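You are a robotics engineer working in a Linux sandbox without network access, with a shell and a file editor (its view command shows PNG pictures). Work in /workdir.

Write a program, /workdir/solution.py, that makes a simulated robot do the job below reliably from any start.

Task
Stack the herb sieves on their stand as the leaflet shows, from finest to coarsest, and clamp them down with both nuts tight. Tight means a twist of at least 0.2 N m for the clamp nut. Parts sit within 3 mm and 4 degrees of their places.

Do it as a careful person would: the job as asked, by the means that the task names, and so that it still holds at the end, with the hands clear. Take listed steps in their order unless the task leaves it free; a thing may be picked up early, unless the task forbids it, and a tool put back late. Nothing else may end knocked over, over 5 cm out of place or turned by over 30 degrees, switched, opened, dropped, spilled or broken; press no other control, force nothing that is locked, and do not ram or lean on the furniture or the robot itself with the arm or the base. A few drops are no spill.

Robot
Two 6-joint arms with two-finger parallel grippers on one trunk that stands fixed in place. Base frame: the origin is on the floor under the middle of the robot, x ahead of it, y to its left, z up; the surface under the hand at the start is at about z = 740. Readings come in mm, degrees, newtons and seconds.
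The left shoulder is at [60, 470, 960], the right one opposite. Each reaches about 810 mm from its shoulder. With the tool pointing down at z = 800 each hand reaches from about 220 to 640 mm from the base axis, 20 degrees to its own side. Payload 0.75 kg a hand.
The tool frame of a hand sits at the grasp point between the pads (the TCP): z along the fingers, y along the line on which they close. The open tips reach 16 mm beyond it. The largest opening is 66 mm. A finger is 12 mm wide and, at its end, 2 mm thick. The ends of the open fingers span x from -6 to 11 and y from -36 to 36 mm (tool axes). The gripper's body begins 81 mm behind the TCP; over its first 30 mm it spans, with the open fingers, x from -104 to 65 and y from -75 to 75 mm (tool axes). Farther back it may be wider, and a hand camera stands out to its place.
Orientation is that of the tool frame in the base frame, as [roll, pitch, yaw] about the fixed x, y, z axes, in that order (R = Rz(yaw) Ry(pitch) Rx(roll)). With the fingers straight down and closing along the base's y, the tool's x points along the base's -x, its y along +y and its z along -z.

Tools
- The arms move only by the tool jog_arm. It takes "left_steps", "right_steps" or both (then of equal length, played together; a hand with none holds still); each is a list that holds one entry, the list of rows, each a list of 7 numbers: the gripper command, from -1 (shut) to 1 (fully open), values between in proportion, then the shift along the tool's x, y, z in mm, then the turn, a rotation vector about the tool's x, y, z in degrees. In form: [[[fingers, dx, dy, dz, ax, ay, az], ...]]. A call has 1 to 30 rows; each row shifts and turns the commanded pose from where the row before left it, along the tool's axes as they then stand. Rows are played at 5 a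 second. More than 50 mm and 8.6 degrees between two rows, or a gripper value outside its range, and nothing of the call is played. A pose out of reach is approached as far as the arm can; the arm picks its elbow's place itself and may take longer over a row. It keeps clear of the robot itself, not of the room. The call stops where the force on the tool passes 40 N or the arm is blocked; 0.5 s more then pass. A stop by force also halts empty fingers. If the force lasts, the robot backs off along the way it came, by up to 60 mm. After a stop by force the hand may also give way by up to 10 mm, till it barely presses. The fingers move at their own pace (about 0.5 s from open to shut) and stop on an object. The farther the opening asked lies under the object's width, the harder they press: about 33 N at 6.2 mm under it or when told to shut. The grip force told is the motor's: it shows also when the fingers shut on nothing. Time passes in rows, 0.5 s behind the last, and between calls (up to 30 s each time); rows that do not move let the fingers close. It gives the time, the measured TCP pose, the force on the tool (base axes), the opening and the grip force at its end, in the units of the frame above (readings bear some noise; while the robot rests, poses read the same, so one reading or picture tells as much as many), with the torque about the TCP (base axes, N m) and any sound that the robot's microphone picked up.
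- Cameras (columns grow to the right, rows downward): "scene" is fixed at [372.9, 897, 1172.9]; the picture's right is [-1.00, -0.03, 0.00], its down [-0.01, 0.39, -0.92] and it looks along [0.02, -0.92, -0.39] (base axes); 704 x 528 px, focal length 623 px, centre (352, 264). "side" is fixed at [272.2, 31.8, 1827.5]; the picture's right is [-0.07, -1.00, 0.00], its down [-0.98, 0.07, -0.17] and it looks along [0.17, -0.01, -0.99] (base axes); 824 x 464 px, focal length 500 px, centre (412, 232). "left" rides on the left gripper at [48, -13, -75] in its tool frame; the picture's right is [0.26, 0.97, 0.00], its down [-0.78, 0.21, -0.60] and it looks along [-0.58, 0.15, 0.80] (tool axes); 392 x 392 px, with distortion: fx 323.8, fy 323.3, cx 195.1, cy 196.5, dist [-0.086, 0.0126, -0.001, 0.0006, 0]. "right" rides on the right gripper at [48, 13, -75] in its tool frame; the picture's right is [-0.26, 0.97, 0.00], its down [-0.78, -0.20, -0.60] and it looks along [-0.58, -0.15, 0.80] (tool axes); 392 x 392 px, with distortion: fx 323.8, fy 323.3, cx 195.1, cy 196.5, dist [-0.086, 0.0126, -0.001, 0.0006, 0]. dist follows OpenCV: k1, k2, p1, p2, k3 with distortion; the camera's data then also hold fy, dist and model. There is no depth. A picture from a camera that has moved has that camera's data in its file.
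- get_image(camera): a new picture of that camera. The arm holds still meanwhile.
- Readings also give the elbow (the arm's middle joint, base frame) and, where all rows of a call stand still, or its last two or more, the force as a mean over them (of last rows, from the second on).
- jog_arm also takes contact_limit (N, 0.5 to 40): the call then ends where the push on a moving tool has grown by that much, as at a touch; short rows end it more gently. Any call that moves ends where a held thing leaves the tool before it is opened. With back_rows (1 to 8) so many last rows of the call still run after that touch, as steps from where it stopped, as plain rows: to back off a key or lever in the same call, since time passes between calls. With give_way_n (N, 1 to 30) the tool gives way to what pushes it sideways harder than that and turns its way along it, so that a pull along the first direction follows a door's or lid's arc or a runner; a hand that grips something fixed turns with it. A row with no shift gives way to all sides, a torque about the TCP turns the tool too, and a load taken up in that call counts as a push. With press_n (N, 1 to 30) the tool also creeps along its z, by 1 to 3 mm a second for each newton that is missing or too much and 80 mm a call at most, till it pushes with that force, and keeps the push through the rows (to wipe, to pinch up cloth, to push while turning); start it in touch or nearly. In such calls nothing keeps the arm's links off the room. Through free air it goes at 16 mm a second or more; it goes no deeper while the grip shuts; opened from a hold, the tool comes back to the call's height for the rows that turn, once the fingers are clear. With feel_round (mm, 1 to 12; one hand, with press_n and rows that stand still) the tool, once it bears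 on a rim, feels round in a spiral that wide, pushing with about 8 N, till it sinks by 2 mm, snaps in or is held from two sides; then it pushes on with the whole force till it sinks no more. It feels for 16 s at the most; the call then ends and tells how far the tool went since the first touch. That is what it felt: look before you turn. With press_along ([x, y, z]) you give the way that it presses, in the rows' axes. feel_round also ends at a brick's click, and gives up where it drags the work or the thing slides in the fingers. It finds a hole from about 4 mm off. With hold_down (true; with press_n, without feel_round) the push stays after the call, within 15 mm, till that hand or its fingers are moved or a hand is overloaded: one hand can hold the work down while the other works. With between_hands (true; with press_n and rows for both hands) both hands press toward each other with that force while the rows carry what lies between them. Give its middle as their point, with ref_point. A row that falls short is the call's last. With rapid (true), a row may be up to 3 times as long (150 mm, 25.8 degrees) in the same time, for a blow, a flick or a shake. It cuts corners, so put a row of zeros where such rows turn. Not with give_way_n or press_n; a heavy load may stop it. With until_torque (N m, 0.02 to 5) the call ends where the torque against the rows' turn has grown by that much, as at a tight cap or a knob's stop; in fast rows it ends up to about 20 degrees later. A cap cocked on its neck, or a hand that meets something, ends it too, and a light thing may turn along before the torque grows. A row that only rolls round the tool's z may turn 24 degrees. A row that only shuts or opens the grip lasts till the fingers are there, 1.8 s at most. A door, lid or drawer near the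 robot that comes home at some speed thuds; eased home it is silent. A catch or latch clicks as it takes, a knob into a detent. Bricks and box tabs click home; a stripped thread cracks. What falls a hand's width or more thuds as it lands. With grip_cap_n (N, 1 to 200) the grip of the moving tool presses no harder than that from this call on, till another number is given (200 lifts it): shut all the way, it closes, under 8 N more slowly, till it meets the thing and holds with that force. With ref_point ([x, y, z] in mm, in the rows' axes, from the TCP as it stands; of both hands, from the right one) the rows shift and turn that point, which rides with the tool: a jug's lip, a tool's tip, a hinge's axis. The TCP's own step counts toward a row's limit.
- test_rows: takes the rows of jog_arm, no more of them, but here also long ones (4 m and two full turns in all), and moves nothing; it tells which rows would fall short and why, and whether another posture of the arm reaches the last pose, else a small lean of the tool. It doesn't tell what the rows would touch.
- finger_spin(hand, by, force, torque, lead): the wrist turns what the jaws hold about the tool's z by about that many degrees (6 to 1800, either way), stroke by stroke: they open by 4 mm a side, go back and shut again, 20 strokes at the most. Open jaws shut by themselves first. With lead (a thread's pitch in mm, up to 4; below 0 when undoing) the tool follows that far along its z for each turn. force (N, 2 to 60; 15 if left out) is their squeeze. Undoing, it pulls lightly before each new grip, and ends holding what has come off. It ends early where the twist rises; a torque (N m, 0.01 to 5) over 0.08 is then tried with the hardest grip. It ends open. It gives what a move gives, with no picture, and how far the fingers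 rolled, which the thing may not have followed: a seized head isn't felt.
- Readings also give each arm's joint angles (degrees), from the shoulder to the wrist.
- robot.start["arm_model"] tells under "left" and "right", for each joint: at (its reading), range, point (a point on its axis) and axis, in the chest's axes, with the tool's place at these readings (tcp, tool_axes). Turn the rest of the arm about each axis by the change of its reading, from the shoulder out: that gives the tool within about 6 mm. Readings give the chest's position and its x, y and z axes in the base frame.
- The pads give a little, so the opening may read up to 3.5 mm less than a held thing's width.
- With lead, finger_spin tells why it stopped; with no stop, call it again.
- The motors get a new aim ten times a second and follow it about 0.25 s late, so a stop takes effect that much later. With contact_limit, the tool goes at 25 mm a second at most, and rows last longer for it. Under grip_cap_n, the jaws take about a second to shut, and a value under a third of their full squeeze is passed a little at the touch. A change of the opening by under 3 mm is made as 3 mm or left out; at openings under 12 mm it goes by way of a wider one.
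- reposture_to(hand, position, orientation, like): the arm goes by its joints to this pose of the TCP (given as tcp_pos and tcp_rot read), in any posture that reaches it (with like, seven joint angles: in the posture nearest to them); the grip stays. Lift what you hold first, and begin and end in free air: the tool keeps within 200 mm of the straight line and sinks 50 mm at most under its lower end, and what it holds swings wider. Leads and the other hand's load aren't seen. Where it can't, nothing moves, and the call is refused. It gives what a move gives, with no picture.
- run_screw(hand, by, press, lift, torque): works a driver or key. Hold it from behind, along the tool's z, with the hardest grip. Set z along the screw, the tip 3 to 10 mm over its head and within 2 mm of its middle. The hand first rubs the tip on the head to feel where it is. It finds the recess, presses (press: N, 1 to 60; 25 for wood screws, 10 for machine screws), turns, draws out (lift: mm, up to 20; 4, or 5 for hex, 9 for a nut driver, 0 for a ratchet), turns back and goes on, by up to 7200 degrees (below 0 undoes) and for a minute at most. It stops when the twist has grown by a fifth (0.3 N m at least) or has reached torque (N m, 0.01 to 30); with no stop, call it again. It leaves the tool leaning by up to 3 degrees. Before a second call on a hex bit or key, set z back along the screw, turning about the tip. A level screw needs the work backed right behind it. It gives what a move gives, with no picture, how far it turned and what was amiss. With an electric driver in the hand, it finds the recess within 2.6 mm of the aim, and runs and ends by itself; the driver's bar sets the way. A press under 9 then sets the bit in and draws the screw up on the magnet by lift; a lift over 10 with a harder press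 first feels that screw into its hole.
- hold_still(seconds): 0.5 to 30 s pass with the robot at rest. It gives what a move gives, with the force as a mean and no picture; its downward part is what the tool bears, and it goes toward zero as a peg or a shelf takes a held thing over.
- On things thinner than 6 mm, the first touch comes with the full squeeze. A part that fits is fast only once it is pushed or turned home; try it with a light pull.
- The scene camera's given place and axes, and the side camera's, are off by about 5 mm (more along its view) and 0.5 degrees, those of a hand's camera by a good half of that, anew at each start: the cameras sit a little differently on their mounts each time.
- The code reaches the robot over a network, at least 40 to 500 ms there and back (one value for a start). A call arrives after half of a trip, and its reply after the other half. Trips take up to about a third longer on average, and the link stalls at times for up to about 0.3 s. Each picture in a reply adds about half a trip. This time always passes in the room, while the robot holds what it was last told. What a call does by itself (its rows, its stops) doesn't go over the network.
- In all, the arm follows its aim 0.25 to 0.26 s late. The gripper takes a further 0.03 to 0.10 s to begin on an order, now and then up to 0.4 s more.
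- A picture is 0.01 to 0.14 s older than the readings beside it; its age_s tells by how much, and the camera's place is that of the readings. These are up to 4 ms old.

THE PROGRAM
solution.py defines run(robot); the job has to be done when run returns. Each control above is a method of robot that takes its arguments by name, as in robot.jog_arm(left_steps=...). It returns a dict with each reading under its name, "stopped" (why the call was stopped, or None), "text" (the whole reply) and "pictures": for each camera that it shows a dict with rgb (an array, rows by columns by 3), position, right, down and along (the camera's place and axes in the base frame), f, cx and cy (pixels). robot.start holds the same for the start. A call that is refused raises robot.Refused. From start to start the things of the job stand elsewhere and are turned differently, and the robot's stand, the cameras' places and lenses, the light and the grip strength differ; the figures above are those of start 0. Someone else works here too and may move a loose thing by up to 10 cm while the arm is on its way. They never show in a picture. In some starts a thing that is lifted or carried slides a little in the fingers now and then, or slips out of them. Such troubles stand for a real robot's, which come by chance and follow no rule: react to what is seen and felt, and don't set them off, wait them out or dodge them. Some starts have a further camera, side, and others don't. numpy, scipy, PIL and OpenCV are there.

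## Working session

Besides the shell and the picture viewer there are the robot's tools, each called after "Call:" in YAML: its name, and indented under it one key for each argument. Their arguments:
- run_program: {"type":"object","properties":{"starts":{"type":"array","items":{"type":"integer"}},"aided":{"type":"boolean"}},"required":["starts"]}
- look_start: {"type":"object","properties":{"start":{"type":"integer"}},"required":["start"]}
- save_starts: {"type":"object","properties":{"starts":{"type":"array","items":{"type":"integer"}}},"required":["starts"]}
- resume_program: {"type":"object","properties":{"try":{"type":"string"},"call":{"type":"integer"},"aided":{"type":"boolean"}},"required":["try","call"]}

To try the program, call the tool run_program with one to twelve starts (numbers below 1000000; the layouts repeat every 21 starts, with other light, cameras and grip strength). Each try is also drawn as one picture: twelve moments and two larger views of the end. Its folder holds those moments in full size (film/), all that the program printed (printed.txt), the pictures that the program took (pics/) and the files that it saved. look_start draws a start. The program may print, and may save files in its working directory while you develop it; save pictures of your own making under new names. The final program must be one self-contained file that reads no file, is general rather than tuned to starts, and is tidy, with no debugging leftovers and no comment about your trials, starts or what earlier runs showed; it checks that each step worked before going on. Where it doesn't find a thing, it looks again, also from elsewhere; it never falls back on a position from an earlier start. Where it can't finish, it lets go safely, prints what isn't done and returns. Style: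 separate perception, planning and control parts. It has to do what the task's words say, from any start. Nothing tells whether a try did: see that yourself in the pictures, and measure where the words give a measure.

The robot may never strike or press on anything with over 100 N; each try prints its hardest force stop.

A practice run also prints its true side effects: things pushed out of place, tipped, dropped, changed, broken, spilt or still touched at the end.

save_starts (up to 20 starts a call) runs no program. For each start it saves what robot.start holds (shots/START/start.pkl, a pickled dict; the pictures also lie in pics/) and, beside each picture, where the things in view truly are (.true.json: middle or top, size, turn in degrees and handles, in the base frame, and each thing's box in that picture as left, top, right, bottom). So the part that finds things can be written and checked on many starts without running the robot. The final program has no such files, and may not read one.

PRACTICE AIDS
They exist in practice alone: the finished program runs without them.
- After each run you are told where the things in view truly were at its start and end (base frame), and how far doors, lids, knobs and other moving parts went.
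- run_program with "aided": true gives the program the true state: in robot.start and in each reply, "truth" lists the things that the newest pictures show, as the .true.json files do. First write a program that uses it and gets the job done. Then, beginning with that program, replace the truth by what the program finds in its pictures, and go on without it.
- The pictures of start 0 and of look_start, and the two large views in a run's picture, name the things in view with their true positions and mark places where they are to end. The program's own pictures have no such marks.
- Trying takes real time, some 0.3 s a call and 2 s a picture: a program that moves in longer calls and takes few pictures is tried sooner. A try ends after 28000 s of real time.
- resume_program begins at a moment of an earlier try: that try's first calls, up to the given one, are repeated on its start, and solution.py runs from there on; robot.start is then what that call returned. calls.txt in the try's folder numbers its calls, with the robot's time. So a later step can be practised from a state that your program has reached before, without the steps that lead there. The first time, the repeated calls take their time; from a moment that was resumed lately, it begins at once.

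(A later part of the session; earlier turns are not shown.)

```bash
cd /workdir && sed -n 1,330p src/p2_plan.py
```

```text
# ---------------------------------------------------------------------------------------------
# Planning: the arm's kinematics and shape
# ---------------------------------------------------------------------------------------------

JOINT_AXES = (2, 1, 1, 0, 1, 0)
JOINT_LOW = np.array([-150.0, -60.0, 17.0, -120.0, 8.0, -165.0])
JOINT_HIGH = np.array([150.0, 69.7, 165.0, 120.0, 120.0, 165.0])
JOINT_SPARE = np.array([3.0, 0.6, 13.0, 8.0, 3.0, 8.0])  # what plans keep free for corrections
LINKS = [np.eye(4), np.eye(4),
         turn(1, ELBOW_SET) @ shift(z=UPPER_ARM) @ turn(1, -ELBOW_SET - 90), shift(x=FOREARM), np.eye(4), np.eye(4)]
FLANGE = turn(1, 90)
TOOL_DOWN = np.diag([-1.0, 1.0, -1.0, 1.0])
GAZE = unit(np.array([-0.42, 0.12, 0.9]))  # from the left camera through the gap between the open fingers


def tool_pose(place, heading, tilt):
    """The tool with its closing axis level. It points down, and by tilt outwards along heading."""
    return shift(*place) @ turn(2, heading) @ turn(1, -tilt) @ TOOL_DOWN


def joint_frames(shoulder, joints):
    frames = [shift(*shoulder)]
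    for link, axis, angle in zip(LINKS, JOINT_AXES, joints):
        frames.append(frames[-1] @ link @ turn(axis, angle))
    return frames[1:]


def forward(shoulder, joints):
    return joint_frames(shoulder, joints)[-1] @ FLANGE @ shift(z=HAND)


def backward(shoulder, tool):
    """The joints that bring the tool to a pose, with elbow and wrist bent the usual way; None if too far."""
    wrist = tool[:3, 3] - HAND * tool[:3, 2] - shoulder
    distance = np.linalg.norm(wrist)
    if not 60 < distance < UPPER_ARM + FOREARM - 0.5:
        return None
    at_shoulder = math.degrees(math.acos((UPPER_ARM ** 2 + distance ** 2 - FOREARM ** 2) / (2 * UPPER_ARM * distance)))
    at_elbow = math.degrees(math.acos((UPPER_ARM ** 2 + FOREARM ** 2 - distance ** 2) / (2 * UPPER_ARM * FOREARM)))
    swing = bearing(wrist)
    lift = math.degrees(math.acos(wrist[2] / distance)) - at_shoulder - ELBOW_SET
    bend = 180 - at_elbow + ELBOW_SET
    rest = (turn(2, swing) @ turn(1, lift + bend - 90)).T @ tool @ FLANGE.T
    return np.array([swing, lift, bend, bearing([-rest[2, 0], rest[1, 0]]),
                     math.degrees(math.acos(np.clip(rest[0, 0], -1, 1))), bearing([rest[0, 2], rest[0, 1]])])


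def finger_balls(opening):
    """Balls (x, y, z, radius) that fill the fingers, in the tool's frame."""
    balls = []
    for z in (13.5, 8, 1, -8, -19, -32, -46, -58):
        front, back, thickness = finger_section(z)
        radius = min(thickness / 2, 14.0)
        balls += [(x, side * (opening / 2 + radius), z, radius + 0.5)
                  for x in (front + radius, back - radius) for side in (1, -1)]
    return np.array(balls)


def body_balls(side):
    """Balls that fill the rest of the hand: the rail, both cameras and the wrist."""
    balls = [(x, y, -83, 18) for x in (-8, 8) for y in range(-60, 61, 20)]
    balls += [(x, y, -98, 13) for x in (-25, 25) for y in (-30, 0, 30)]
    balls += [(53, -13 * side, -80, 17), (32, -8 * side, -88, 10), (-50, 0, -128, 18), (-8, 0, -120, 35)]
    balls += [(-5, 0, -160, 43), (0, 0, -200, 43)] + [(x, y, z, 23) for x, z in ((-100, -118), (-78, -126)) for y in (-8, 8)]
    return np.array(balls, float)


def part_balls(kind):
    """Balls that fill a carried part, in its own frame."""
    if kind == "nut":
        return np.array([(0, 0, 9, 13.0)])
    if kind == "bar":
        return np.array([(x, 0, 25, 12.0) for x in range(-68, 69, 17)] + [(x, 0, 11, 12.0) for x in (-25, 25)])
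    return np.c_[circle(RING_RADIUS - 12, 12.0, 12)[0], np.full(12, 13.0)]


def moved_balls(matrix, balls):
    return np.c_[transform(matrix, balls[:, :3]), balls[:, 3]]


class Kinematics:
    """One arm's true geometry: the nominal one with the errors that the calibration finds."""

    def __init__(self, side, chest, mount):
        self.side, self.nominal_shoulder = side, chest + SHOULDER * [1, side, 1]
        self.base = Slack(20, 10, 10, 0, 0, 0)
        self.zeros = [Slack(0, 0, 0, *np.eye(3)[axis] * spread) for axis, spread in zip(JOINT_AXES, (1, 0.7, 0.7, 4, 4, 4))]
        self.mount = [Slack(2.5, 2.5, 2.5, 0.3, 0.3, 0.3), mount]
        self.body = body_balls(side)

    def slacks(self):
        return [self.base, *self.zeros, self.mount[0]]

    def shoulder(self):
        return self.nominal_shoulder + self.base.value[:3]

    def offsets(self):
        return np.array([zero.value[3 + axis] for zero, axis in zip(self.zeros, JOINT_AXES)])

    def chain(self, read_joints, read_tool, play):
        """The chain to the tool for one reading. Play is the slack that the calibration leaves in that posture."""
        chain = [shift(*self.nominal_shoulder), self.base]
        for link, axis, angle, zero in zip(LINKS, JOINT_AXES, read_joints, self.zeros):
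            chain += [link @ turn(axis, angle), zero]
        finer = inverse(forward(self.nominal_shoulder, read_joints)) @ read_tool
        return chain + [FLANGE, play, shift(z=HAND) @ finer]

    def tool(self, joints):
        return forward(self.shoulder(), joints)

    def solve(self, tool, spare=0.0):
        """The true joints for a tool pose, or None where they would come within spare of their limits."""
        joints = backward(self.shoulder(), tool)
        if joints is None:
            return None
        read = joints - self.offsets()
        return joints if (read > JOINT_LOW + spare).all() and (read < JOINT_HIGH - spare).all() else None

    def nearest(self, tool):
        """The true joints for a tool pose, drawn in a little if it is just out of reach."""
        inward = unit(self.shoulder() - transform(tool, (0, 0, -HAND)))
        for back in range(16):
            joints = self.solve(shift(*inward * back) @ tool)
            if joints is not None:
                return joints
        raise Failure("an arm cannot reach far enough")

    def balls(self, joints, opening, load=None):
        """The balls of the fingers with their load (balls in the tool's frame), and those of the hand and arm."""
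        frames = joint_frames(self.shoulder(), joints)
        tool = frames[-1] @ FLANGE @ shift(z=HAND)
        shoulder, elbow, wrist = (frames[k][:3, 3] for k in (1, 2, 3))
        limbs = [(*(wrist + (elbow - wrist) * t), 44 if t < 0.4 else 34) for t in np.linspace(0.15, 1, 7)]
        limbs += [(*(elbow + (shoulder - elbow) * t), 34) for t in (0.15, 0.3, 0.45, 0.6)]
        fingers = finger_balls(opening) if load is None else np.vstack([finger_balls(opening), load])
        return moved_balls(tool, fingers), np.vstack([moved_balls(tool, self.body), limbs])

    def gazing(self, target, distance, heading, tilt):
        """The tool pose from which the hand's camera sees a point between the fingers."""
        tool = tool_pose((0, 0, 0), heading, tilt)
        ahead = compose(self.mount)[:3, 3] + GAZE * [1, self.side, 1] * distance
        return shift(*(target - transform(tool, ahead))) @ tool


# ---------------------------------------------------------------------------------------------
# Planning: what stands in the way, and paths round it
# ---------------------------------------------------------------------------------------------

CELL = 10.0
GRID = np.stack(np.meshgrid(np.arange(150, 1000, CELL), np.arange(-900, 900, CELL), indexing="ij"), -1)
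PLATFORM_FRONT, PLATFORM_DROP = 195.0, 122.0  # the robot's platform, from the base axis and under the shoulders
OPEN_GROUND = 430.0  # nothing tall stands nearer to the robot than this
TALL, LEAN = 280.0, 0.35  # the leaflet's height, and how far at least it leans back for each mm of that


def cell_of(places):
    cells = np.round((np.asarray(places)[..., :2] - GRID[0, 0]) / CELL).astype(int)
    return tuple(np.moveaxis(np.clip(cells, 0, np.array(GRID.shape[:2]) - 1), -1, 0))


class Thing:
    def __init__(self, kind, place):
        self.kind, self.place = kind, place
        self.aim = None if kind in ("stand", "nut") else shift(z=LEVELS[kind])  # its pose on the stand, to be
        self.seat, self.lost = None, False  # and that pose once it is there
        self.failed = collections.Counter()  # how often each arm and grip has failed to bring it there

    def on_table(self):
        return self.place[2, 3] < TABLE + SKIRT_HEIGHT

    def posts(self):
        """Upright cylinders (x, y, radius, top) that cover the thing."""
        if self.kind == "bar":
            posts = [(x, 0, 15, BAR_TOP) for x in range(-70, 71, 14)]
        elif self.kind == "stand":
            posts = [(x, y, 26, PLATE_TOP + 2) for x in range(-57, 58, 19) for y in (-30, 30)]
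            posts += [(side * x, y, radius, PLATE_TOP + 2)
                      for x, y, radius in ((57, 0, 26), (73, 46, 11), (73, -46, 11)) for side in (1, -1)]
            posts += [(0, 0, SEAT_RADIUS, SEAT_TOP)] + [(x, 0, ROD_RADIUS, ROD_TOP) for x in (-ROD_OFFSET, ROD_OFFSET)]
        elif self.kind == "lid":
            posts = [(0, 0, RING_RADIUS, LID_TOP), (0, 0, KNOB_RADIUS, KNOB_TOP)]
        else:
            posts = [(0, 0, NUT_RADIUS, NUT_HEIGHT) if self.kind == "nut" else (0, 0, RING_RADIUS, RING_HEIGHT)]
        posts = np.array(posts, float)
        return np.c_[transform(level(self.place), posts[:, :3] * [1, 1, 0])[:, :2], posts[:, 2], posts[:, 3] + self.place[2, 3]]


def posts_of(things):
    return np.vstack([thing.posts() for thing in things] + [[(-1e4, 0, 1, 0)]])


def gap_to_posts(balls, posts):
    aside = np.hypot(balls[:, None, 0] - posts[:, 0], balls[:, None, 1] - posts[:, 1]) - posts[:, 2]
    above = balls[:, None, 2] - posts[:, 3]
    return (np.where((aside > 0) & (above > 0), np.hypot(aside, above), np.maximum(aside, above)) - balls[:, None, 3]).min()


def gap_between(balls, others):
    return (np.linalg.norm(balls[:, None, :3] - others[:, :3], axis=2) - balls[:, None, 3] - others[:, 3]).min()


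class World:
    """The things found so far, and which of the table is known to be clear."""

    def __init__(self):
        self.things = []
        self.to_edge, self.to_tall = 0 * GRID[..., 0], OPEN_GROUND - GRID[..., 0]  # distances over the grid
        self.keep_clear = []  # where the stand is to pass

    def one(self, kind):
        return next((thing for thing in self.things if thing.kind == kind), None)

    def stack(self):
        """The things on the stand, from the top down."""
        return sorted((thing for thing in self.things if thing.seat is not None), key=lambda thing: -thing.seat[2, 3])

    def loose(self):
        """The parts that are not on the stand yet."""
        return [thing for thing in self.things if thing.kind != "stand" and thing.seat is None]

    def place_stand(self, place):
        self.one("stand").place = level(place)
        for thing in self.stack():
            thing.place = level(place) @ thing.seat

    def with_stand_at(self, place, ready_for=None):
        """The world as it will be with the stand at another place, and maybe stacked up to where one part goes."""
        later = copy.copy(self)
        later.things = [thing if thing is ready_for else copy.copy(thing) for thing in self.things]
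        for thing in later.loose():
            if ready_for and thing.aim[2, 3] < ready_for.aim[2, 3]:
                thing.seat = thing.aim
        later.place_stand(place)
        return later

    def map_table(self, views):
        """Takes for table what was seen as wood or lies by a known thing. The rest may be tall, like the leaflet."""
        floor = np.dstack([GRID, np.full(GRID.shape[:2], TABLE)])
        clear = np.zeros(GRID.shape[:2], bool)
        for view in views:
            clear |= view.sees(floor) & (sample(cv2.blur(view.map("wood"), (5, 5)), view.pixels(floor)) > 0.7)
        for x, y, radius, _ in posts_of(self.things):
            clear |= np.hypot(GRID[..., 0] - x, GRID[..., 1] - y) < radius + 15
        unknown = ndimage.binary_opening(np.pad(~clear, 4, constant_values=True), np.ones((7, 7)))[4:-4, 4:-4]
        self.to_edge = ndimage.distance_transform_edt(~unknown) * CELL
        tall = unknown & (GRID[..., 0] > OPEN_GROUND)
        self.to_tall = (ndimage.distance_transform_edt(~tall) - ndimage.distance_transform_edt(tall)) * CELL

    def room(self, without):
        """Over the grid, how far it is to the nearest thing or to the table's edge."""
        posts = posts_of([thing for thing in self.things + self.keep_clear if thing is not without])
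        room = (np.linalg.norm(GRID[:, :, None] - posts[:, :2], axis=3) - posts[:, 2]).min(2)
        return np.minimum(room, np.minimum(self.to_edge - CELL, GRID[..., 0] - PLATFORM_FRONT - 30))


class Space:
    """The room that one arm has: the world and the other arm, less the things that its fingers are to touch."""

    def __init__(self, world, model, others, opening, load=None, touching=None, carried=None):
        self.world, self.model, self.others, self.opening, self.load = world, model, others, opening, load
        things = [thing for thing in world.things if thing is not carried]
        self.posts = posts_of(things)
        rods = self.posts[self.posts[:, 2] == ROD_RADIUS]
        self.finger_posts = np.vstack([posts_of([thing for thing in things if thing not in (touching or ())]), rods])
        self.touches_table = touching is not None

    def gap(self, joints, loaded=True):
        """The least distance of the arm from anything."""
        fingers, body = self.model.balls(joints, self.opening, self.load if loaded else None)
        balls = np.vstack([fingers, body])
        low = body if self.touches_table else balls
        platform = np.maximum(balls[:, 0] - PLATFORM_FRONT, balls[:, 2] - self.model.nominal_shoulder[2] + PLATFORM_DROP)
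        heights = balls[:, 2:3] - TABLE
        tall = np.maximum(self.world.to_tall[cell_of(balls[:, :2] - heights * [LEAN, 0])], heights[:, 0] - TALL)
        gaps = [gap_to_posts(fingers, self.finger_posts), gap_to_posts(body, self.posts), (low[:, 2] - low[:, 3]).min() - TABLE,
                (np.minimum(platform - 10, tall) - balls[:, 3]).min()]
        if self.others is not None:
            gaps.append(gap_between(balls, self.others) - 15)
        return min(gaps)

    def cost(self, tools, least=4.0):
        """How awkward a series of tool poses is; infinite if one is out of reach or too near to something.

        At the first pose the load is where it belongs, and may touch.
        """
        postures = [self.model.solve(tool, JOINT_SPARE) for tool in tools]
        if any(joints is None for joints in postures):
            return math.inf
        gap = math.inf
        for joints in postures:
            gap = min(gap, self.gap(joints, loaded=joints is not postures[0]))
            if gap < least:
                return math.inf
        _, lift, bend, roll, pitch, spin = postures[0]
        strain = np.array([1.8 * ramp(lift, 61, 69), 2.2 * ramp(bend, 62, 30), ramp(pitch, 35, 11), roll / 90, spin / 170])
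        return strain @ strain + 3 * ramp(gap, 24, 0) ** 2

    def travel(self, start, end):
        """About how far the hand moves between two postures."""
        return float(np.linalg.norm((end - start) * [9, 8, 6, 2.5, 3.5, 2]))

    def route(self, start, goal, margin=22.0):
        """The postures to pass on a clear way from start to goal, or None."""
        ends = [(joints, self.gap(joints) - 2) for joints in (start, goal)]

        def clear(a, b):
            for t in np.linspace(0, 1, int(self.travel(a, b) / 18) + 2)[1:]:
                joints = a + (b - a) * t
                if self.gap(joints) < min(margin, *(gap + 0.12 * self.travel(end, joints) for end, gap in ends)):
                    return False
            return True

        if clear(start, goal):
            return [goal]
        nodes = [start, goal] + self.detours(start, goal)
        reached, edges = {}, [(0.0, 0.0, 0, 0)]
        while edges:
            _, length, node, before = heapq.heappop(edges)
            if node in reached or (node and not clear(nodes[before], nodes[node])):
                continue
            reached[node] = reached[before] + [nodes[node]] if node else []
            if node == 1:
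                return reached[node]
            for other, joints in enumerate(nodes):
                total = length + self.travel(nodes[node], joints) + 40
                if other not in reached:
                    heapq.heappush(edges, (total + self.travel(joints, goal), total, other, node))
        return self.route(start, goal, margin / 2) if margin > 10 else None

    def detours(self, start, goal):
```

```bash
cd /workdir && sed -n 331,580p src/p2_plan.py
```

```text
        """Postures above, behind and beside the start, the goal and the middle of the way."""
        postures = []
        for joints in (start, goal, (start + goal) / 2):
            tool = self.model.tool(joints)
            inward = unit((self.model.shoulder() - tool[:3, 3]) * [1, 1, 0])
            ways = inward, [-1, 0, 0], [0, self.model.side, 0]
            for way, back, up in itertools.product(ways, (0, 60, 150), (0, 40, 100, 180, 270)):
                posture = self.model.solve(shift(*np.multiply(way, back)) @ shift(z=up) @ tool)
                if posture is not None and (back or (up and way is inward)) and self.gap(posture) > 10:
                    postures.append(posture)
        return postures


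# ---------------------------------------------------------------------------------------------
# Planning: grips
# ---------------------------------------------------------------------------------------------

GRASPS = {  # height of the fingertips, the part's top, the gripped width and the opening to come with
    "ring": (12.0, RING_HEIGHT, RING_RADIUS - RING_BORE, 22.0),
    "lid": (LID_TOP + 3.5, KNOB_TOP, 2 * KNOB_RADIUS, 42.0),
    "bar": (BEAM_BOTTOM - 4, BAR_TOP, BAR_WIDTH, 46.0),
    "nut": (5.0, NUT_HEIGHT, 2 * NUT_RADIUS, 46.0)}
TILTS = (0, 10, 20, 28, 35, 41, 46, 51, 56)
LIFT = 50.0
UPWARD = [(0, 0, 22, 0), (0, 0, LIFT, 0)]
ENTRIES = {"bar": ROD_TOP - LEVELS["bar"] - BEAM_BOTTOM, "nut": ROD_TOP - LEVELS["nut"]}  # how far they slide down the rods
AWKWARD = 4.5  # a move that costs more is worth a change of hands


class Grip:
    """How a hand holds a kind of part. The side tells which wall of a ring is pinched, or puts a bar's grip off its middle."""

    def __init__(self, kind, tilt, side):
        self.kind, self.tilt, self.side = kind, tilt, side
        floor, top, self.width, self.opening = GRASPS.get(kind, GRASPS["ring"])
        tool = tool_pose((0, 0, 0), 0, tilt)
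        z = np.linspace(FINGER_TIP, -30, 47)
        edges = transform(tool, np.vstack([np.c_[x, 0 * z, z] for x in finger_section(z)[:2]]))
        lowest = edges[edges[:, 2].argmin()]
        patch = edges[edges[:, 2] < lowest[2] + top - floor, 0]
        if kind in GRASPS:
            ahead, aside = (lowest[0] - 2) * ramp(tilt, 0, 30) + side * BAR_LENGTH / 5, 0
        else:
            ahead, aside = (patch.min() + patch.max()) / 2, side * (RING_RADIUS + RING_BORE) / 2
        self.tool = shift(-ahead, -aside, floor - lowest[2]) @ tool
        self.cost = (tilt / 60) ** 2 + 1.5 * side * (kind == "bar")

    def at(self, place, heading):
        """The tool's pose on a part that stands at a place."""
        return level(place, place[2, 3]) @ turn(2, heading - yaw_of(place)) @ self.tool

    def load(self):
        return moved_balls(inverse(self.tool), part_balls(self.kind))

    def headings(self, model, place):
        if self.kind == "bar":
            return [yaw_of(place), yaw_of(place) + 180]
        if self.kind == "nut" and place[2, 3] > TABLE + BAR_TOP:  # the other hand is to look between the fingers
            return [bearing(model.shoulder() * [1, -1, 1] - place[:3, 3])]
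        return bearing(place[:3, 3] - model.shoulder()) + np.arange(-72, 73, 8)

    def best(self, space, place, way):
        """The least awkward heading at a place, as (cost, tool pose). The way holds the steps off that pose."""
        tools = [self.at(place, heading) for heading in self.headings(space.model, place)]
        options = [(space.cost([tool] + [off(tool, step) for step in way]), tool) for tool in tools]
        return min(options, key=lambda option: option[0])

    def way_down(self):
        """The way to a part on the table. It begins where the hand's camera sees all of the part."""
        return UPWARD + [(0, 0, LIFT, 0.9 * self.tilt)]


def grips_for(kind, mounting):
    """A nut is mounted from straight above, so that the wrist can turn it, and the bar by its middle."""
    tilts = (0,) if kind == "nut" and mounting else TILTS
    sides = (1, -1) if kind not in GRASPS else (0, 1) if kind == "bar" and not mounting else (0,)
    return [Grip(kind, tilt, side) for tilt in tilts for side in sides]


def off(tool, step):
    """A tool pose after a step: a shift in base axes, and a way back against its heading."""
    x, y, z, back = step
    return shift(x - back * tool[1, 1], y + back * tool[0, 1], z) @ tool


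def way_in(kind, stand):
    """The steps off its seat that a part passes. The round parts come in between the rods, the others over them."""
    if kind in CLAMP:
        return [(0, 0, ENTRIES[kind] + up, 0) for up in (13, 32)]
    (x, y, _), up = stand[:3, 1] * -np.sign(stand[0, 1]), max(30, 120 - LEVELS[kind])
    return [(0, 0, 22, 0), (50 * x, 50 * y, 11 + up / 2, 0), (100 * x, 100 * y, up, 0)]


class Move:
    """A plan to take a part from where it stands to a place: the arm, its grip and the tool's pose at both ends."""

    def __init__(self, cost, arm, grip, pick, drop, way):
        self.cost, self.arm, self.grip, self.pick, self.drop, self.way = cost, arm, grip, pick, drop, way

    def waypoints(self):
        return [off(self.drop, step) for step in self.way]

    def balls(self):
        """The room that the arm takes up at the drop and on its way there."""
        model, postures = self.arm.model, [self.arm.model.solve(tool) for tool in [self.drop] + self.waypoints()]
        return np.vstack([balls for joints in postures for balls in model.balls(joints, self.grip.opening, self.grip.load())])


def plan_move(world, arms, thing, place, way, onto=()):
    """The easiest way to take a thing to a place with one grip. Its cost is infinite if there is none."""
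    moves, under = [Move(math.inf, *[None] * 5)], [thing] + ([] if thing.on_table() else world.stack() + [world.one("stand")])
    for arm, grip in itertools.product(arms, grips_for(thing.kind, mounting=bool(onto))):
        cost, pick = grip.best(Space(world, arm.model, None, grip.opening, touching=under), thing.place, grip.way_down())
        if cost < math.inf:
            space = Space(world, arm.model, None, grip.opening, grip.load(), touching=onto, carried=thing)
            more, drop = grip.best(space, place, way)
            cost += more + grip.cost + 0.7 * thing.failed[arm.name, grip.tilt, grip.side]
            moves.append(Move(cost, arm, grip, pick, drop, way))
    return min(moves, key=lambda move: move.cost)


def plan_mounting(world, arms, thing):
    stand = world.one("stand")
    return plan_move(world, arms, thing, stand.place @ thing.aim, way_in(thing.kind, stand.place), world.stack() + [stand])


def free_places(world, thing, near, yaws):
    """Places on the table where a thing can stand, some way apart, the nearest to a point first."""
    room, places = world.room(without=thing), []
    for yaw in yaws:
        posts = Thing(thing.kind, standing(0, 0, yaw=yaw)).posts()
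        spots, chosen = GRID[np.all([room[cell_of(GRID + (x, y))] > radius + 20 for x, y, radius, _ in posts], axis=0)], []
        for spot in spots[np.argsort(np.linalg.norm(spots - near, axis=1))]:
            if len(chosen) < 30 and all(math.dist(spot, other) > 45 for other in chosen):
                chosen.append(spot)
        places += [standing(*spot, yaw=yaw) for spot in chosen]
    return sorted(places, key=lambda place: math.dist(place[:2, 3], near))


def plan_spot(space, thing, grip, tool):
    """The nearest place where a held thing can be stood on the table."""
    for place in free_places(space.world, thing, tool[:2, 3], [yaw_of(tool @ inverse(grip.tool))]):
        if grip.best(space, place, UPWARD)[0] < AWKWARD:
            return place
    raise Failure(f"there is no room to set the {thing.kind} down")


def handy_spot(world, thing):
    """About where a thing should stand to be mounted: beside the stand, and a nut on the side of its rod."""
    target = world.one("stand").place @ thing.aim
    return np.array([400.0, 200 * np.sign((target if thing.kind == "nut" else thing.place)[1, 3])])


def trouble(world, arms, thing):
    """How hard it is to mount a thing from where it stands. If no hand can, that grows with the way still to go."""
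    return min(plan_mounting(world, arms, thing).cost, 4 * AWKWARD + math.dist(thing.place[:2, 3], handy_spot(world, thing)) / 10)


def plan_relay(world, later, arms, thing):
    """A move to a free spot from which a thing will later be easier to mount, or None if none is worth it."""
    here, best = thing.place, None
    limit = math.inf if in_the_way(world, thing) else trouble(later, arms, thing)
    for near in (handy_spot(later, thing), STATION):  # about the middle it can change hands
        for place in free_places(world, thing, near, (90, 45, 135, 0) if thing.kind == "bar" else (0,)):
            if limit < AWKWARD:
                break
            thing.place = place
            onward = trouble(later, arms, thing) + 1
            thing.place = here
            move = plan_move(world, arms, thing, place, UPWARD) if onward < limit else None
            if move and move.cost + onward < limit:
                best, limit = move, move.cost + onward
        if limit < 4 * AWKWARD:
            break
    return best


# ---------------------------------------------------------------------------------------------
# Planning: hands on the rods
# ---------------------------------------------------------------------------------------------

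STATION = (375.0, 0.0)  # here each hand reaches the top of its own rod from straight above
ROD_OPENING, ROD_WAY = 28.0, (0, 0, 0, 55)
ROD_GRIPS = ((70, 55), (70, 60), (85, 50), (85, 55), (85, 62), (85, 70), (105, 50), (105, 70))  # height and tilt


def own_rod(arm, stand):
    """The foot of the rod on an arm's side, in the stand's frame."""
    return shift(x=ROD_OFFSET * arm.model.side * np.sign(stand[1, 0]))


def plan_rod_grip(world, arm, places):
    """The tool's pose in the stand's frame that best holds the arm's own rod at all these places of the stand, or None."""
    stand, pads = world.one("stand").place, shift(-PAD_MIDDLE, 0, -6)
    grips = [own_rod(arm, stand) @ tool_pose((0, 0, height), -heading * arm.model.side - yaw_of(stand), tilt) @ pads
             for height, tilt in ROD_GRIPS for heading in range(35, 111, 5)]
    costs = np.array([grip[2, 3] / 50 for grip in grips])
    for place in places:
        later = world.with_stand_at(place)
        space = Space(later, arm.model, None, ROD_OPENING, touching=[thing for thing in later.stack() if thing.kind in CLAMP])
        for index in np.flatnonzero(costs < math.inf):
            costs[index] += space.cost([place @ grips[index], off(place @ grips[index], ROD_WAY)])
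    return grips[costs.argmin()] if costs.min() < math.inf else None


def track(start, goal, count=8):
    """The places that the stand passes on its way over the table."""
    return [between(start, goal, t) for t in np.linspace(0, 1, count)]


def plan_haul(world, arms, goal):
    """The farthest place on the way to a goal that the stand can be drawn to without a change of grips, and those grips."""
    start = world.one("stand").place
    for place in track(start, goal, 5)[:0:-1]:
        grips = {arm: plan_rod_grip(world, arm, track(start, place, 3)) for arm in arms}
        if all(grip is not None for grip in grips.values()):
            return place, grips
    raise Failure("the hands cannot get at the rods")


def stand_between(grips, before):
    """Where the stand is, judged by the hands that hold its rods with these grips."""
    left, right = (transform(arm.tool() @ inverse(grip) @ own_rod(arm, before), (0, 0, grip[2, 3]))
                   for arm, grip in grips.items())
    return standing(*(left + right)[:2] / 2, yaw=yaw_of(before) + wrap(bearing(left - right) - yaw_of(before), 180))


def over_nut(place, heading, centre=0.0):
    """The tool's pose that takes a nut on its rod deep between the fingers, so far along the pads."""
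    return tool_pose(transform(place, (0, 0, FINGER_TIP + 2.5)), heading, 0) @ shift(-centre)


def in_the_way(world, thing):
    mine, posts = thing.posts(), posts_of(world.keep_clear)
    return (np.linalg.norm(mine[:, None, :2] - posts[:, :2], axis=2) - mine[:, None, 2] - posts[:, 2]).min() < 10


def plan_gaze(space, target, distance, tilts, swings=range(-60, 61, 15)):
    """The easiest tool pose from which the hand's camera sees a point, or None. Swings are off the arm's own line."""
    ahead = bearing(target - space.model.shoulder())
    tools = [space.model.gazing(target, distance, ahead + swing * space.model.side, tilt) for swing in swings for tilt in tilts]
    costs = [space.cost([tool], least=20.0) for tool in tools]
    return tools[int(np.argmin(costs))] if min(costs) < math.inf else None
```

```bash
cd /workdir && cat src/p3_control.py
```

```text
# ---------------------------------------------------------------------------------------------
# Control: moving the soft arms
# ---------------------------------------------------------------------------------------------

FAST, STEADY, SLOW = 34.0, 14.0, 6.0  # mm in a row
ROW_TURN, ROWS_IN_CALL = 7.0, 30
SHUT = 0.0
SWING_STIFFNESS = 2.5  # N m for each degree


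def read_pose(reply, name):
    roll, pitch, yaw = reply[f"{name}_tcp_rot"]
    return shift(*reply[f"{name}_tcp_pos"]) @ turn(2, yaw) @ turn(1, pitch) @ turn(0, roll)


def camera_pose(picture):
    u, _, v = np.linalg.svd(np.array([picture["right"], picture["down"], picture["along"]], float).T)
    return pose(u @ v, picture["position"])


class Friction:
    """How far the command must lead each joint: a bias, and a width in the direction of motion. A Kalman filter."""

    def __init__(self):
        self.state = np.array([(0, 0.2), (-0.4, 0.75), (-0.1, 0.35), (0, 0.15), (0, 0.15), (0, 0.25)])
        self.covariance = np.array([np.diag([0.5, 0.25 * width]) ** 2 for width in self.state[:, 1]])

    def lead(self, directions):
        return self.state[:, 0] + directions * self.state[:, 1]

    def forget(self, drift):
        self.covariance[:, 0, 0] += drift ** 2
        self.covariance[:, 1, 1] += (0.1 * drift) ** 2

    def learn(self, lead, directions):
        for joint in np.flatnonzero(np.abs(directions) == 1):
            seen, covariance = np.array([1, directions[joint]]), self.covariance[joint]
            gain = covariance @ seen / (seen @ covariance @ seen + 0.06 ** 2)
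            self.state[joint] += gain * (lead[joint] - seen @ self.state[joint])
            self.covariance[joint] = covariance - np.outer(gain, seen @ covariance)
        self.state[:, 1] = np.clip(self.state[:, 1], 0.03, 1.5)


class Arm:
    """One arm's readings and the pose last commanded. Postures and poses given to it are true ones, not read ones."""

    def __init__(self, name, start):
        mount = inverse(read_pose(start, name)) @ camera_pose(start["pictures"][name])
        self.name, self.friction = name, Friction()
        self.model = Kinematics(1 if name == "left" else -1, np.array(start["chest position"], float), mount)
        self.read(start)
        self.command, self.asked_opening, self.directions = self.read_tool, WIDE_OPEN, np.zeros(6)
        self.wood, self.play = WOOD_FROM_GREY, None

    def read(self, reply):
        self.read_tool, self.opening = read_pose(reply, self.name), reply[f"{self.name}_opening"]
        self.read_joints = backward(self.model.nominal_shoulder, self.read_tool)
        if self.read_joints is None:
            side = self.model.side
            self.read_joints = np.delete(reply[f"{self.name}_joint angles"], 2) * [-side, 1, 1, -side, 1, -side]

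    def joints(self):
        return self.read_joints + self.model.offsets()

    def tool(self):
        return self.model.tool(self.joints())

    def balls(self):
        return np.vstack(self.model.balls(self.joints(), self.opening))

    def finger_hulls(self):
        return [transform(self.tool(), finger_hull(self.opening, side)) for side in (1, -1)]

    def chain(self, read_tool):
        """The chain to the tool. Pictures taken while the arm stays put share one play."""
        self.play = self.play or Slack(0.7, 0.7, 0.7, 0.16, 0.16, 0.16)
        return self.model.chain(self.read_joints, read_tool, self.play)

    def row(self, step=(0,) * 6):
        return [2 * self.asked_opening / WIDE_OPEN - 1, *map(float, step)]

    def rows(self, postures):
        """The rows that take the arm through these postures, each joint's command leading it by its friction."""
        rows, before, self.play = [], self.joints(), None
        for joints in postures:
            self.directions, before = np.clip((joints - before) / 0.02, -1, 1), joints
            asked = forward(self.model.nominal_shoulder, joints - self.model.offsets() + self.friction.lead(self.directions))
            step = inverse(self.command) @ asked
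            parts = 1 + int(max(np.linalg.norm(step[:3, 3]) / 49, np.linalg.norm(rotation_vector(step)) / 8.5))
            for left in range(parts, 0, -1):
                step = inverse(self.command) @ asked
                step = np.r_[step[:3, 3], rotation_vector(step)] / left
                rows.append(self.row(step))
                self.command = self.command @ nudge(step)
        return rows

    def learn(self, travel):
        """After a move in free air, compares the command with the reading."""
        asked = backward(self.model.nominal_shoulder, self.command)
        self.friction.forget(0.04 + min(0.5, 0.01 * travel))
        if asked is None or np.abs(asked - self.read_joints - self.friction.lead(self.directions)).max() > 3.0:
            self.restart(self.directions)
        else:
            self.friction.learn(asked - self.read_joints, self.directions)

    def restart(self, directions=0.0):
        """Takes the command from the reading, where the robot has not kept the one that it was given."""
        self.command = forward(self.model.nominal_shoulder, self.read_joints + self.friction.lead(directions))
        self.friction.forget(0.5)

    def line(self, goal):
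        """The postures along a straight line from the present pose."""
        start = self.tool()
        count = int(math.dist(start[:3, 3], goal[:3, 3]) / 10) + 2
        return [self.model.nearest(between(start, goal, t)) for t in np.linspace(0, 1, count)[1:]]

    def pulling(self, joints, force):
        """The posture to aim at, so as to be in a given one while the hand exerts a force. The swing joint yields most."""
        lever = (self.model.tool(joints)[:3, 3] - self.model.shoulder()) / 1000
        return joints + np.eye(6)[0] * np.cross(lever, force)[2] / SWING_STIFFNESS

    def correction(self, error, point, tolerances):
        """The joint step that best removes a small error at a point that rides on the tool.

        No joint stops just where it should, so only those are moved that are worth that risk.
        """
        joints, here = self.joints(), self.tool() @ point
        levers = np.array([difference(here, self.model.tool(joints + step) @ point) for step in np.eye(6) * 0.1]).T
        levers, error = 10 * levers / tolerances[:, None], error / tolerances
        risks = (levers ** 2).sum(0) * (0.05 + 0.12 * self.friction.state[:, 1]) ** 2
        options = []
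        for chosen in list(itertools.product((0, 1), repeat=6))[1:]:
            some = levers * chosen
            step = np.linalg.solve(some.T @ some + 0.02 * np.eye(6), some.T @ error)
            options.append((((some @ step - error) ** 2).sum() + risks @ chosen, step))
        return min(options, key=lambda option: option[0])[1]


def paced(paths, speed):
    """For each arm one posture per row along its path, all in step and with a gentle start and end."""
    fine, lengths = {}, {}
    for arm, postures in paths.items():
        corners = [arm.joints(), *postures]
        pieces = np.linspace(0, 1, max(1, 12 // len(postures)) + 1)[1:]
        fine[arm] = np.array([corners[0]] + [a + (b - a) * t for a, b in zip(corners, corners[1:]) for t in pieces])
        tools = [arm.model.tool(joints) for joints in fine[arm]]
        steps = np.array([difference(a, b) for a, b in zip(tools, tools[1:])])
        shifts, turns = np.linalg.norm(steps[:, :3], axis=1), np.linalg.norm(steps[:, 3:], axis=1)
        rows = np.maximum(shifts / speed, turns / min(ROW_TURN, speed / 2))
        lengths[arm] = np.r_[0, np.cumsum(rows + 1e-6)]
    count = math.ceil(max(length[-1] for length in lengths.values())) + 2
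    pace = np.minimum(np.minimum(np.arange(count) + 0.5, count - np.arange(count) - 0.5), 2)
    shares = np.cumsum(pace) / pace.sum()
    return {arm: np.array([np.interp(shares * length[-1], length, joint) for joint in fine[arm].T]).T
            for arm, length in lengths.items()}


class Rig:
    """Both arms and their cameras."""

    def __init__(self, robot):
        self.robot = robot
        self.arms = [Arm(name, robot.start) for name in ("left", "right")]

    def other(self, arm):
        return self.arms[arm is self.arms[0]]

    def call(self, tool, **arguments):
        try:
            reply = getattr(self.robot, tool)(**arguments)
        except self.robot.Refused as refusal:
            for arm in self.arms:
                arm.restart()
            raise Failure(f"a call was refused: {refusal}") from refusal
        for arm in self.arms:
            arm.read(reply)
        return reply

    def play(self, rows):
        """Plays each arm's rows. A stop by force is a failure."""
        count = max(map(len, rows.values()))
        rows = {arm: own + [arm.row()] * (count - len(own)) for arm, own in rows.items()}
        for first in range(0, count, ROWS_IN_CALL):
            reply = self.call("jog_arm", **{f"{arm.name}_steps": [own[first:first + ROWS_IN_CALL]] for arm, own in rows.items()})
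            if reply["stopped"]:
                for arm in rows:
                    arm.restart()
                raise Failure(f"a move was stopped: {reply['stopped']}")

    def step(self, postures, free=True):
        """Goes through one posture per row. Free says that the hands end up touching nothing."""
        starts = {arm: arm.joints() for arm in postures}
        self.play({arm: arm.rows(own) + [arm.row()] for arm, own in postures.items()})
        if free:
            for arm, start in starts.items():
                arm.learn(np.abs(arm.joints() - start).max())

    def move(self, paths, speed=FAST, free=True):
        self.step(paced(paths, speed), free)

    def slide(self, arm, goal, speed=STEADY, free=True):
        self.move({arm: arm.line(goal)}, speed, free)

    def ease(self, arms):
        """Tells the arms to be where they are, so that they stop pulling at what they hold."""
        self.step({arm: [arm.joints()] for arm in arms}, free=False)

    def stir(self, arm, goal, radius, sway, pivot):
        """Sinks to a goal, circling and swaying about a pivot ever wider, so that a part that bears on an edge finds its hole."""
        start, postures = arm.tool(), []
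        for t in np.linspace(0, 1, 29)[1:]:
            aside = radius * t * turn(2, 3 * 360 * t)[:3, 0]
            swayed = shift(*(pivot + aside)) @ turn(2, sway * t * math.sin(4 * math.pi * t)) @ shift(*-pivot)
            postures.append(arm.model.nearest(swayed @ between(start, goal, min(1.0, 2.5 * t))))
        self.step({arm: postures + [arm.model.nearest(goal)]}, free=False)

    def settle(self, arm, goal, point, tolerances, tries=8):
        """Works the tool onto a goal, till a point that rides on it is within the tolerances (shift and turn)."""
        for left in range(tries, -1, -1):
            error = difference(arm.tool() @ point, goal @ point)
            if within(error, tolerances):
                return True
            if left:
                self.step({arm: [arm.joints() + arm.correction(error, point, np.array(tolerances, float))]})
        return False

    def roll(self, arm, angle, pace, centre=0.0, **limit):
        """Turns the wrist clockwise, about a line that lies so far along the pads.

        Gives the twist that it meets at the end (N m), or None if it was stopped on the way.
        """
        count = math.ceil(abs(angle) / pace) or 1
        rows = [arm.row((0, 0, 0, 0, 0, angle / count))] * count + [arm.row()] * 2
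        about = {"ref_point": [centre, 0.0, 0.0]} if centre else {}
        reply = self.call("jog_arm", **{f"{arm.name}_steps": [rows]}, **about, **limit)
        arm.command, arm.play = arm.command @ shift(centre) @ turn(2, angle) @ shift(-centre), None
        if reply["stopped"]:
            arm.restart()
            return None
        return -float(np.dot(reply[f"{arm.name}_wrist_torque"], arm.tool()[:3, 2]))

    def set_fingers(self, arms, opening):
        for arm in arms:
            arm.asked_opening = opening
        self.play({arm: [arm.row()] * 2 for arm in arms})

    def picture(self, arm):
        """A picture from a hand's camera, with the chain that leads to that hand and the fingers' opening."""
        picture = self.robot.get_image(camera=arm.name)["pictures"][arm.name]
        return picture, arm.chain(camera_pose(picture) @ inverse(arm.model.mount[1])), arm.opening

    def view(self, arm, taken=None):
        picture, hand, opening = taken or self.picture(arm)
        return View(picture, arm.wood, hand, arm.model.mount, opening)
```

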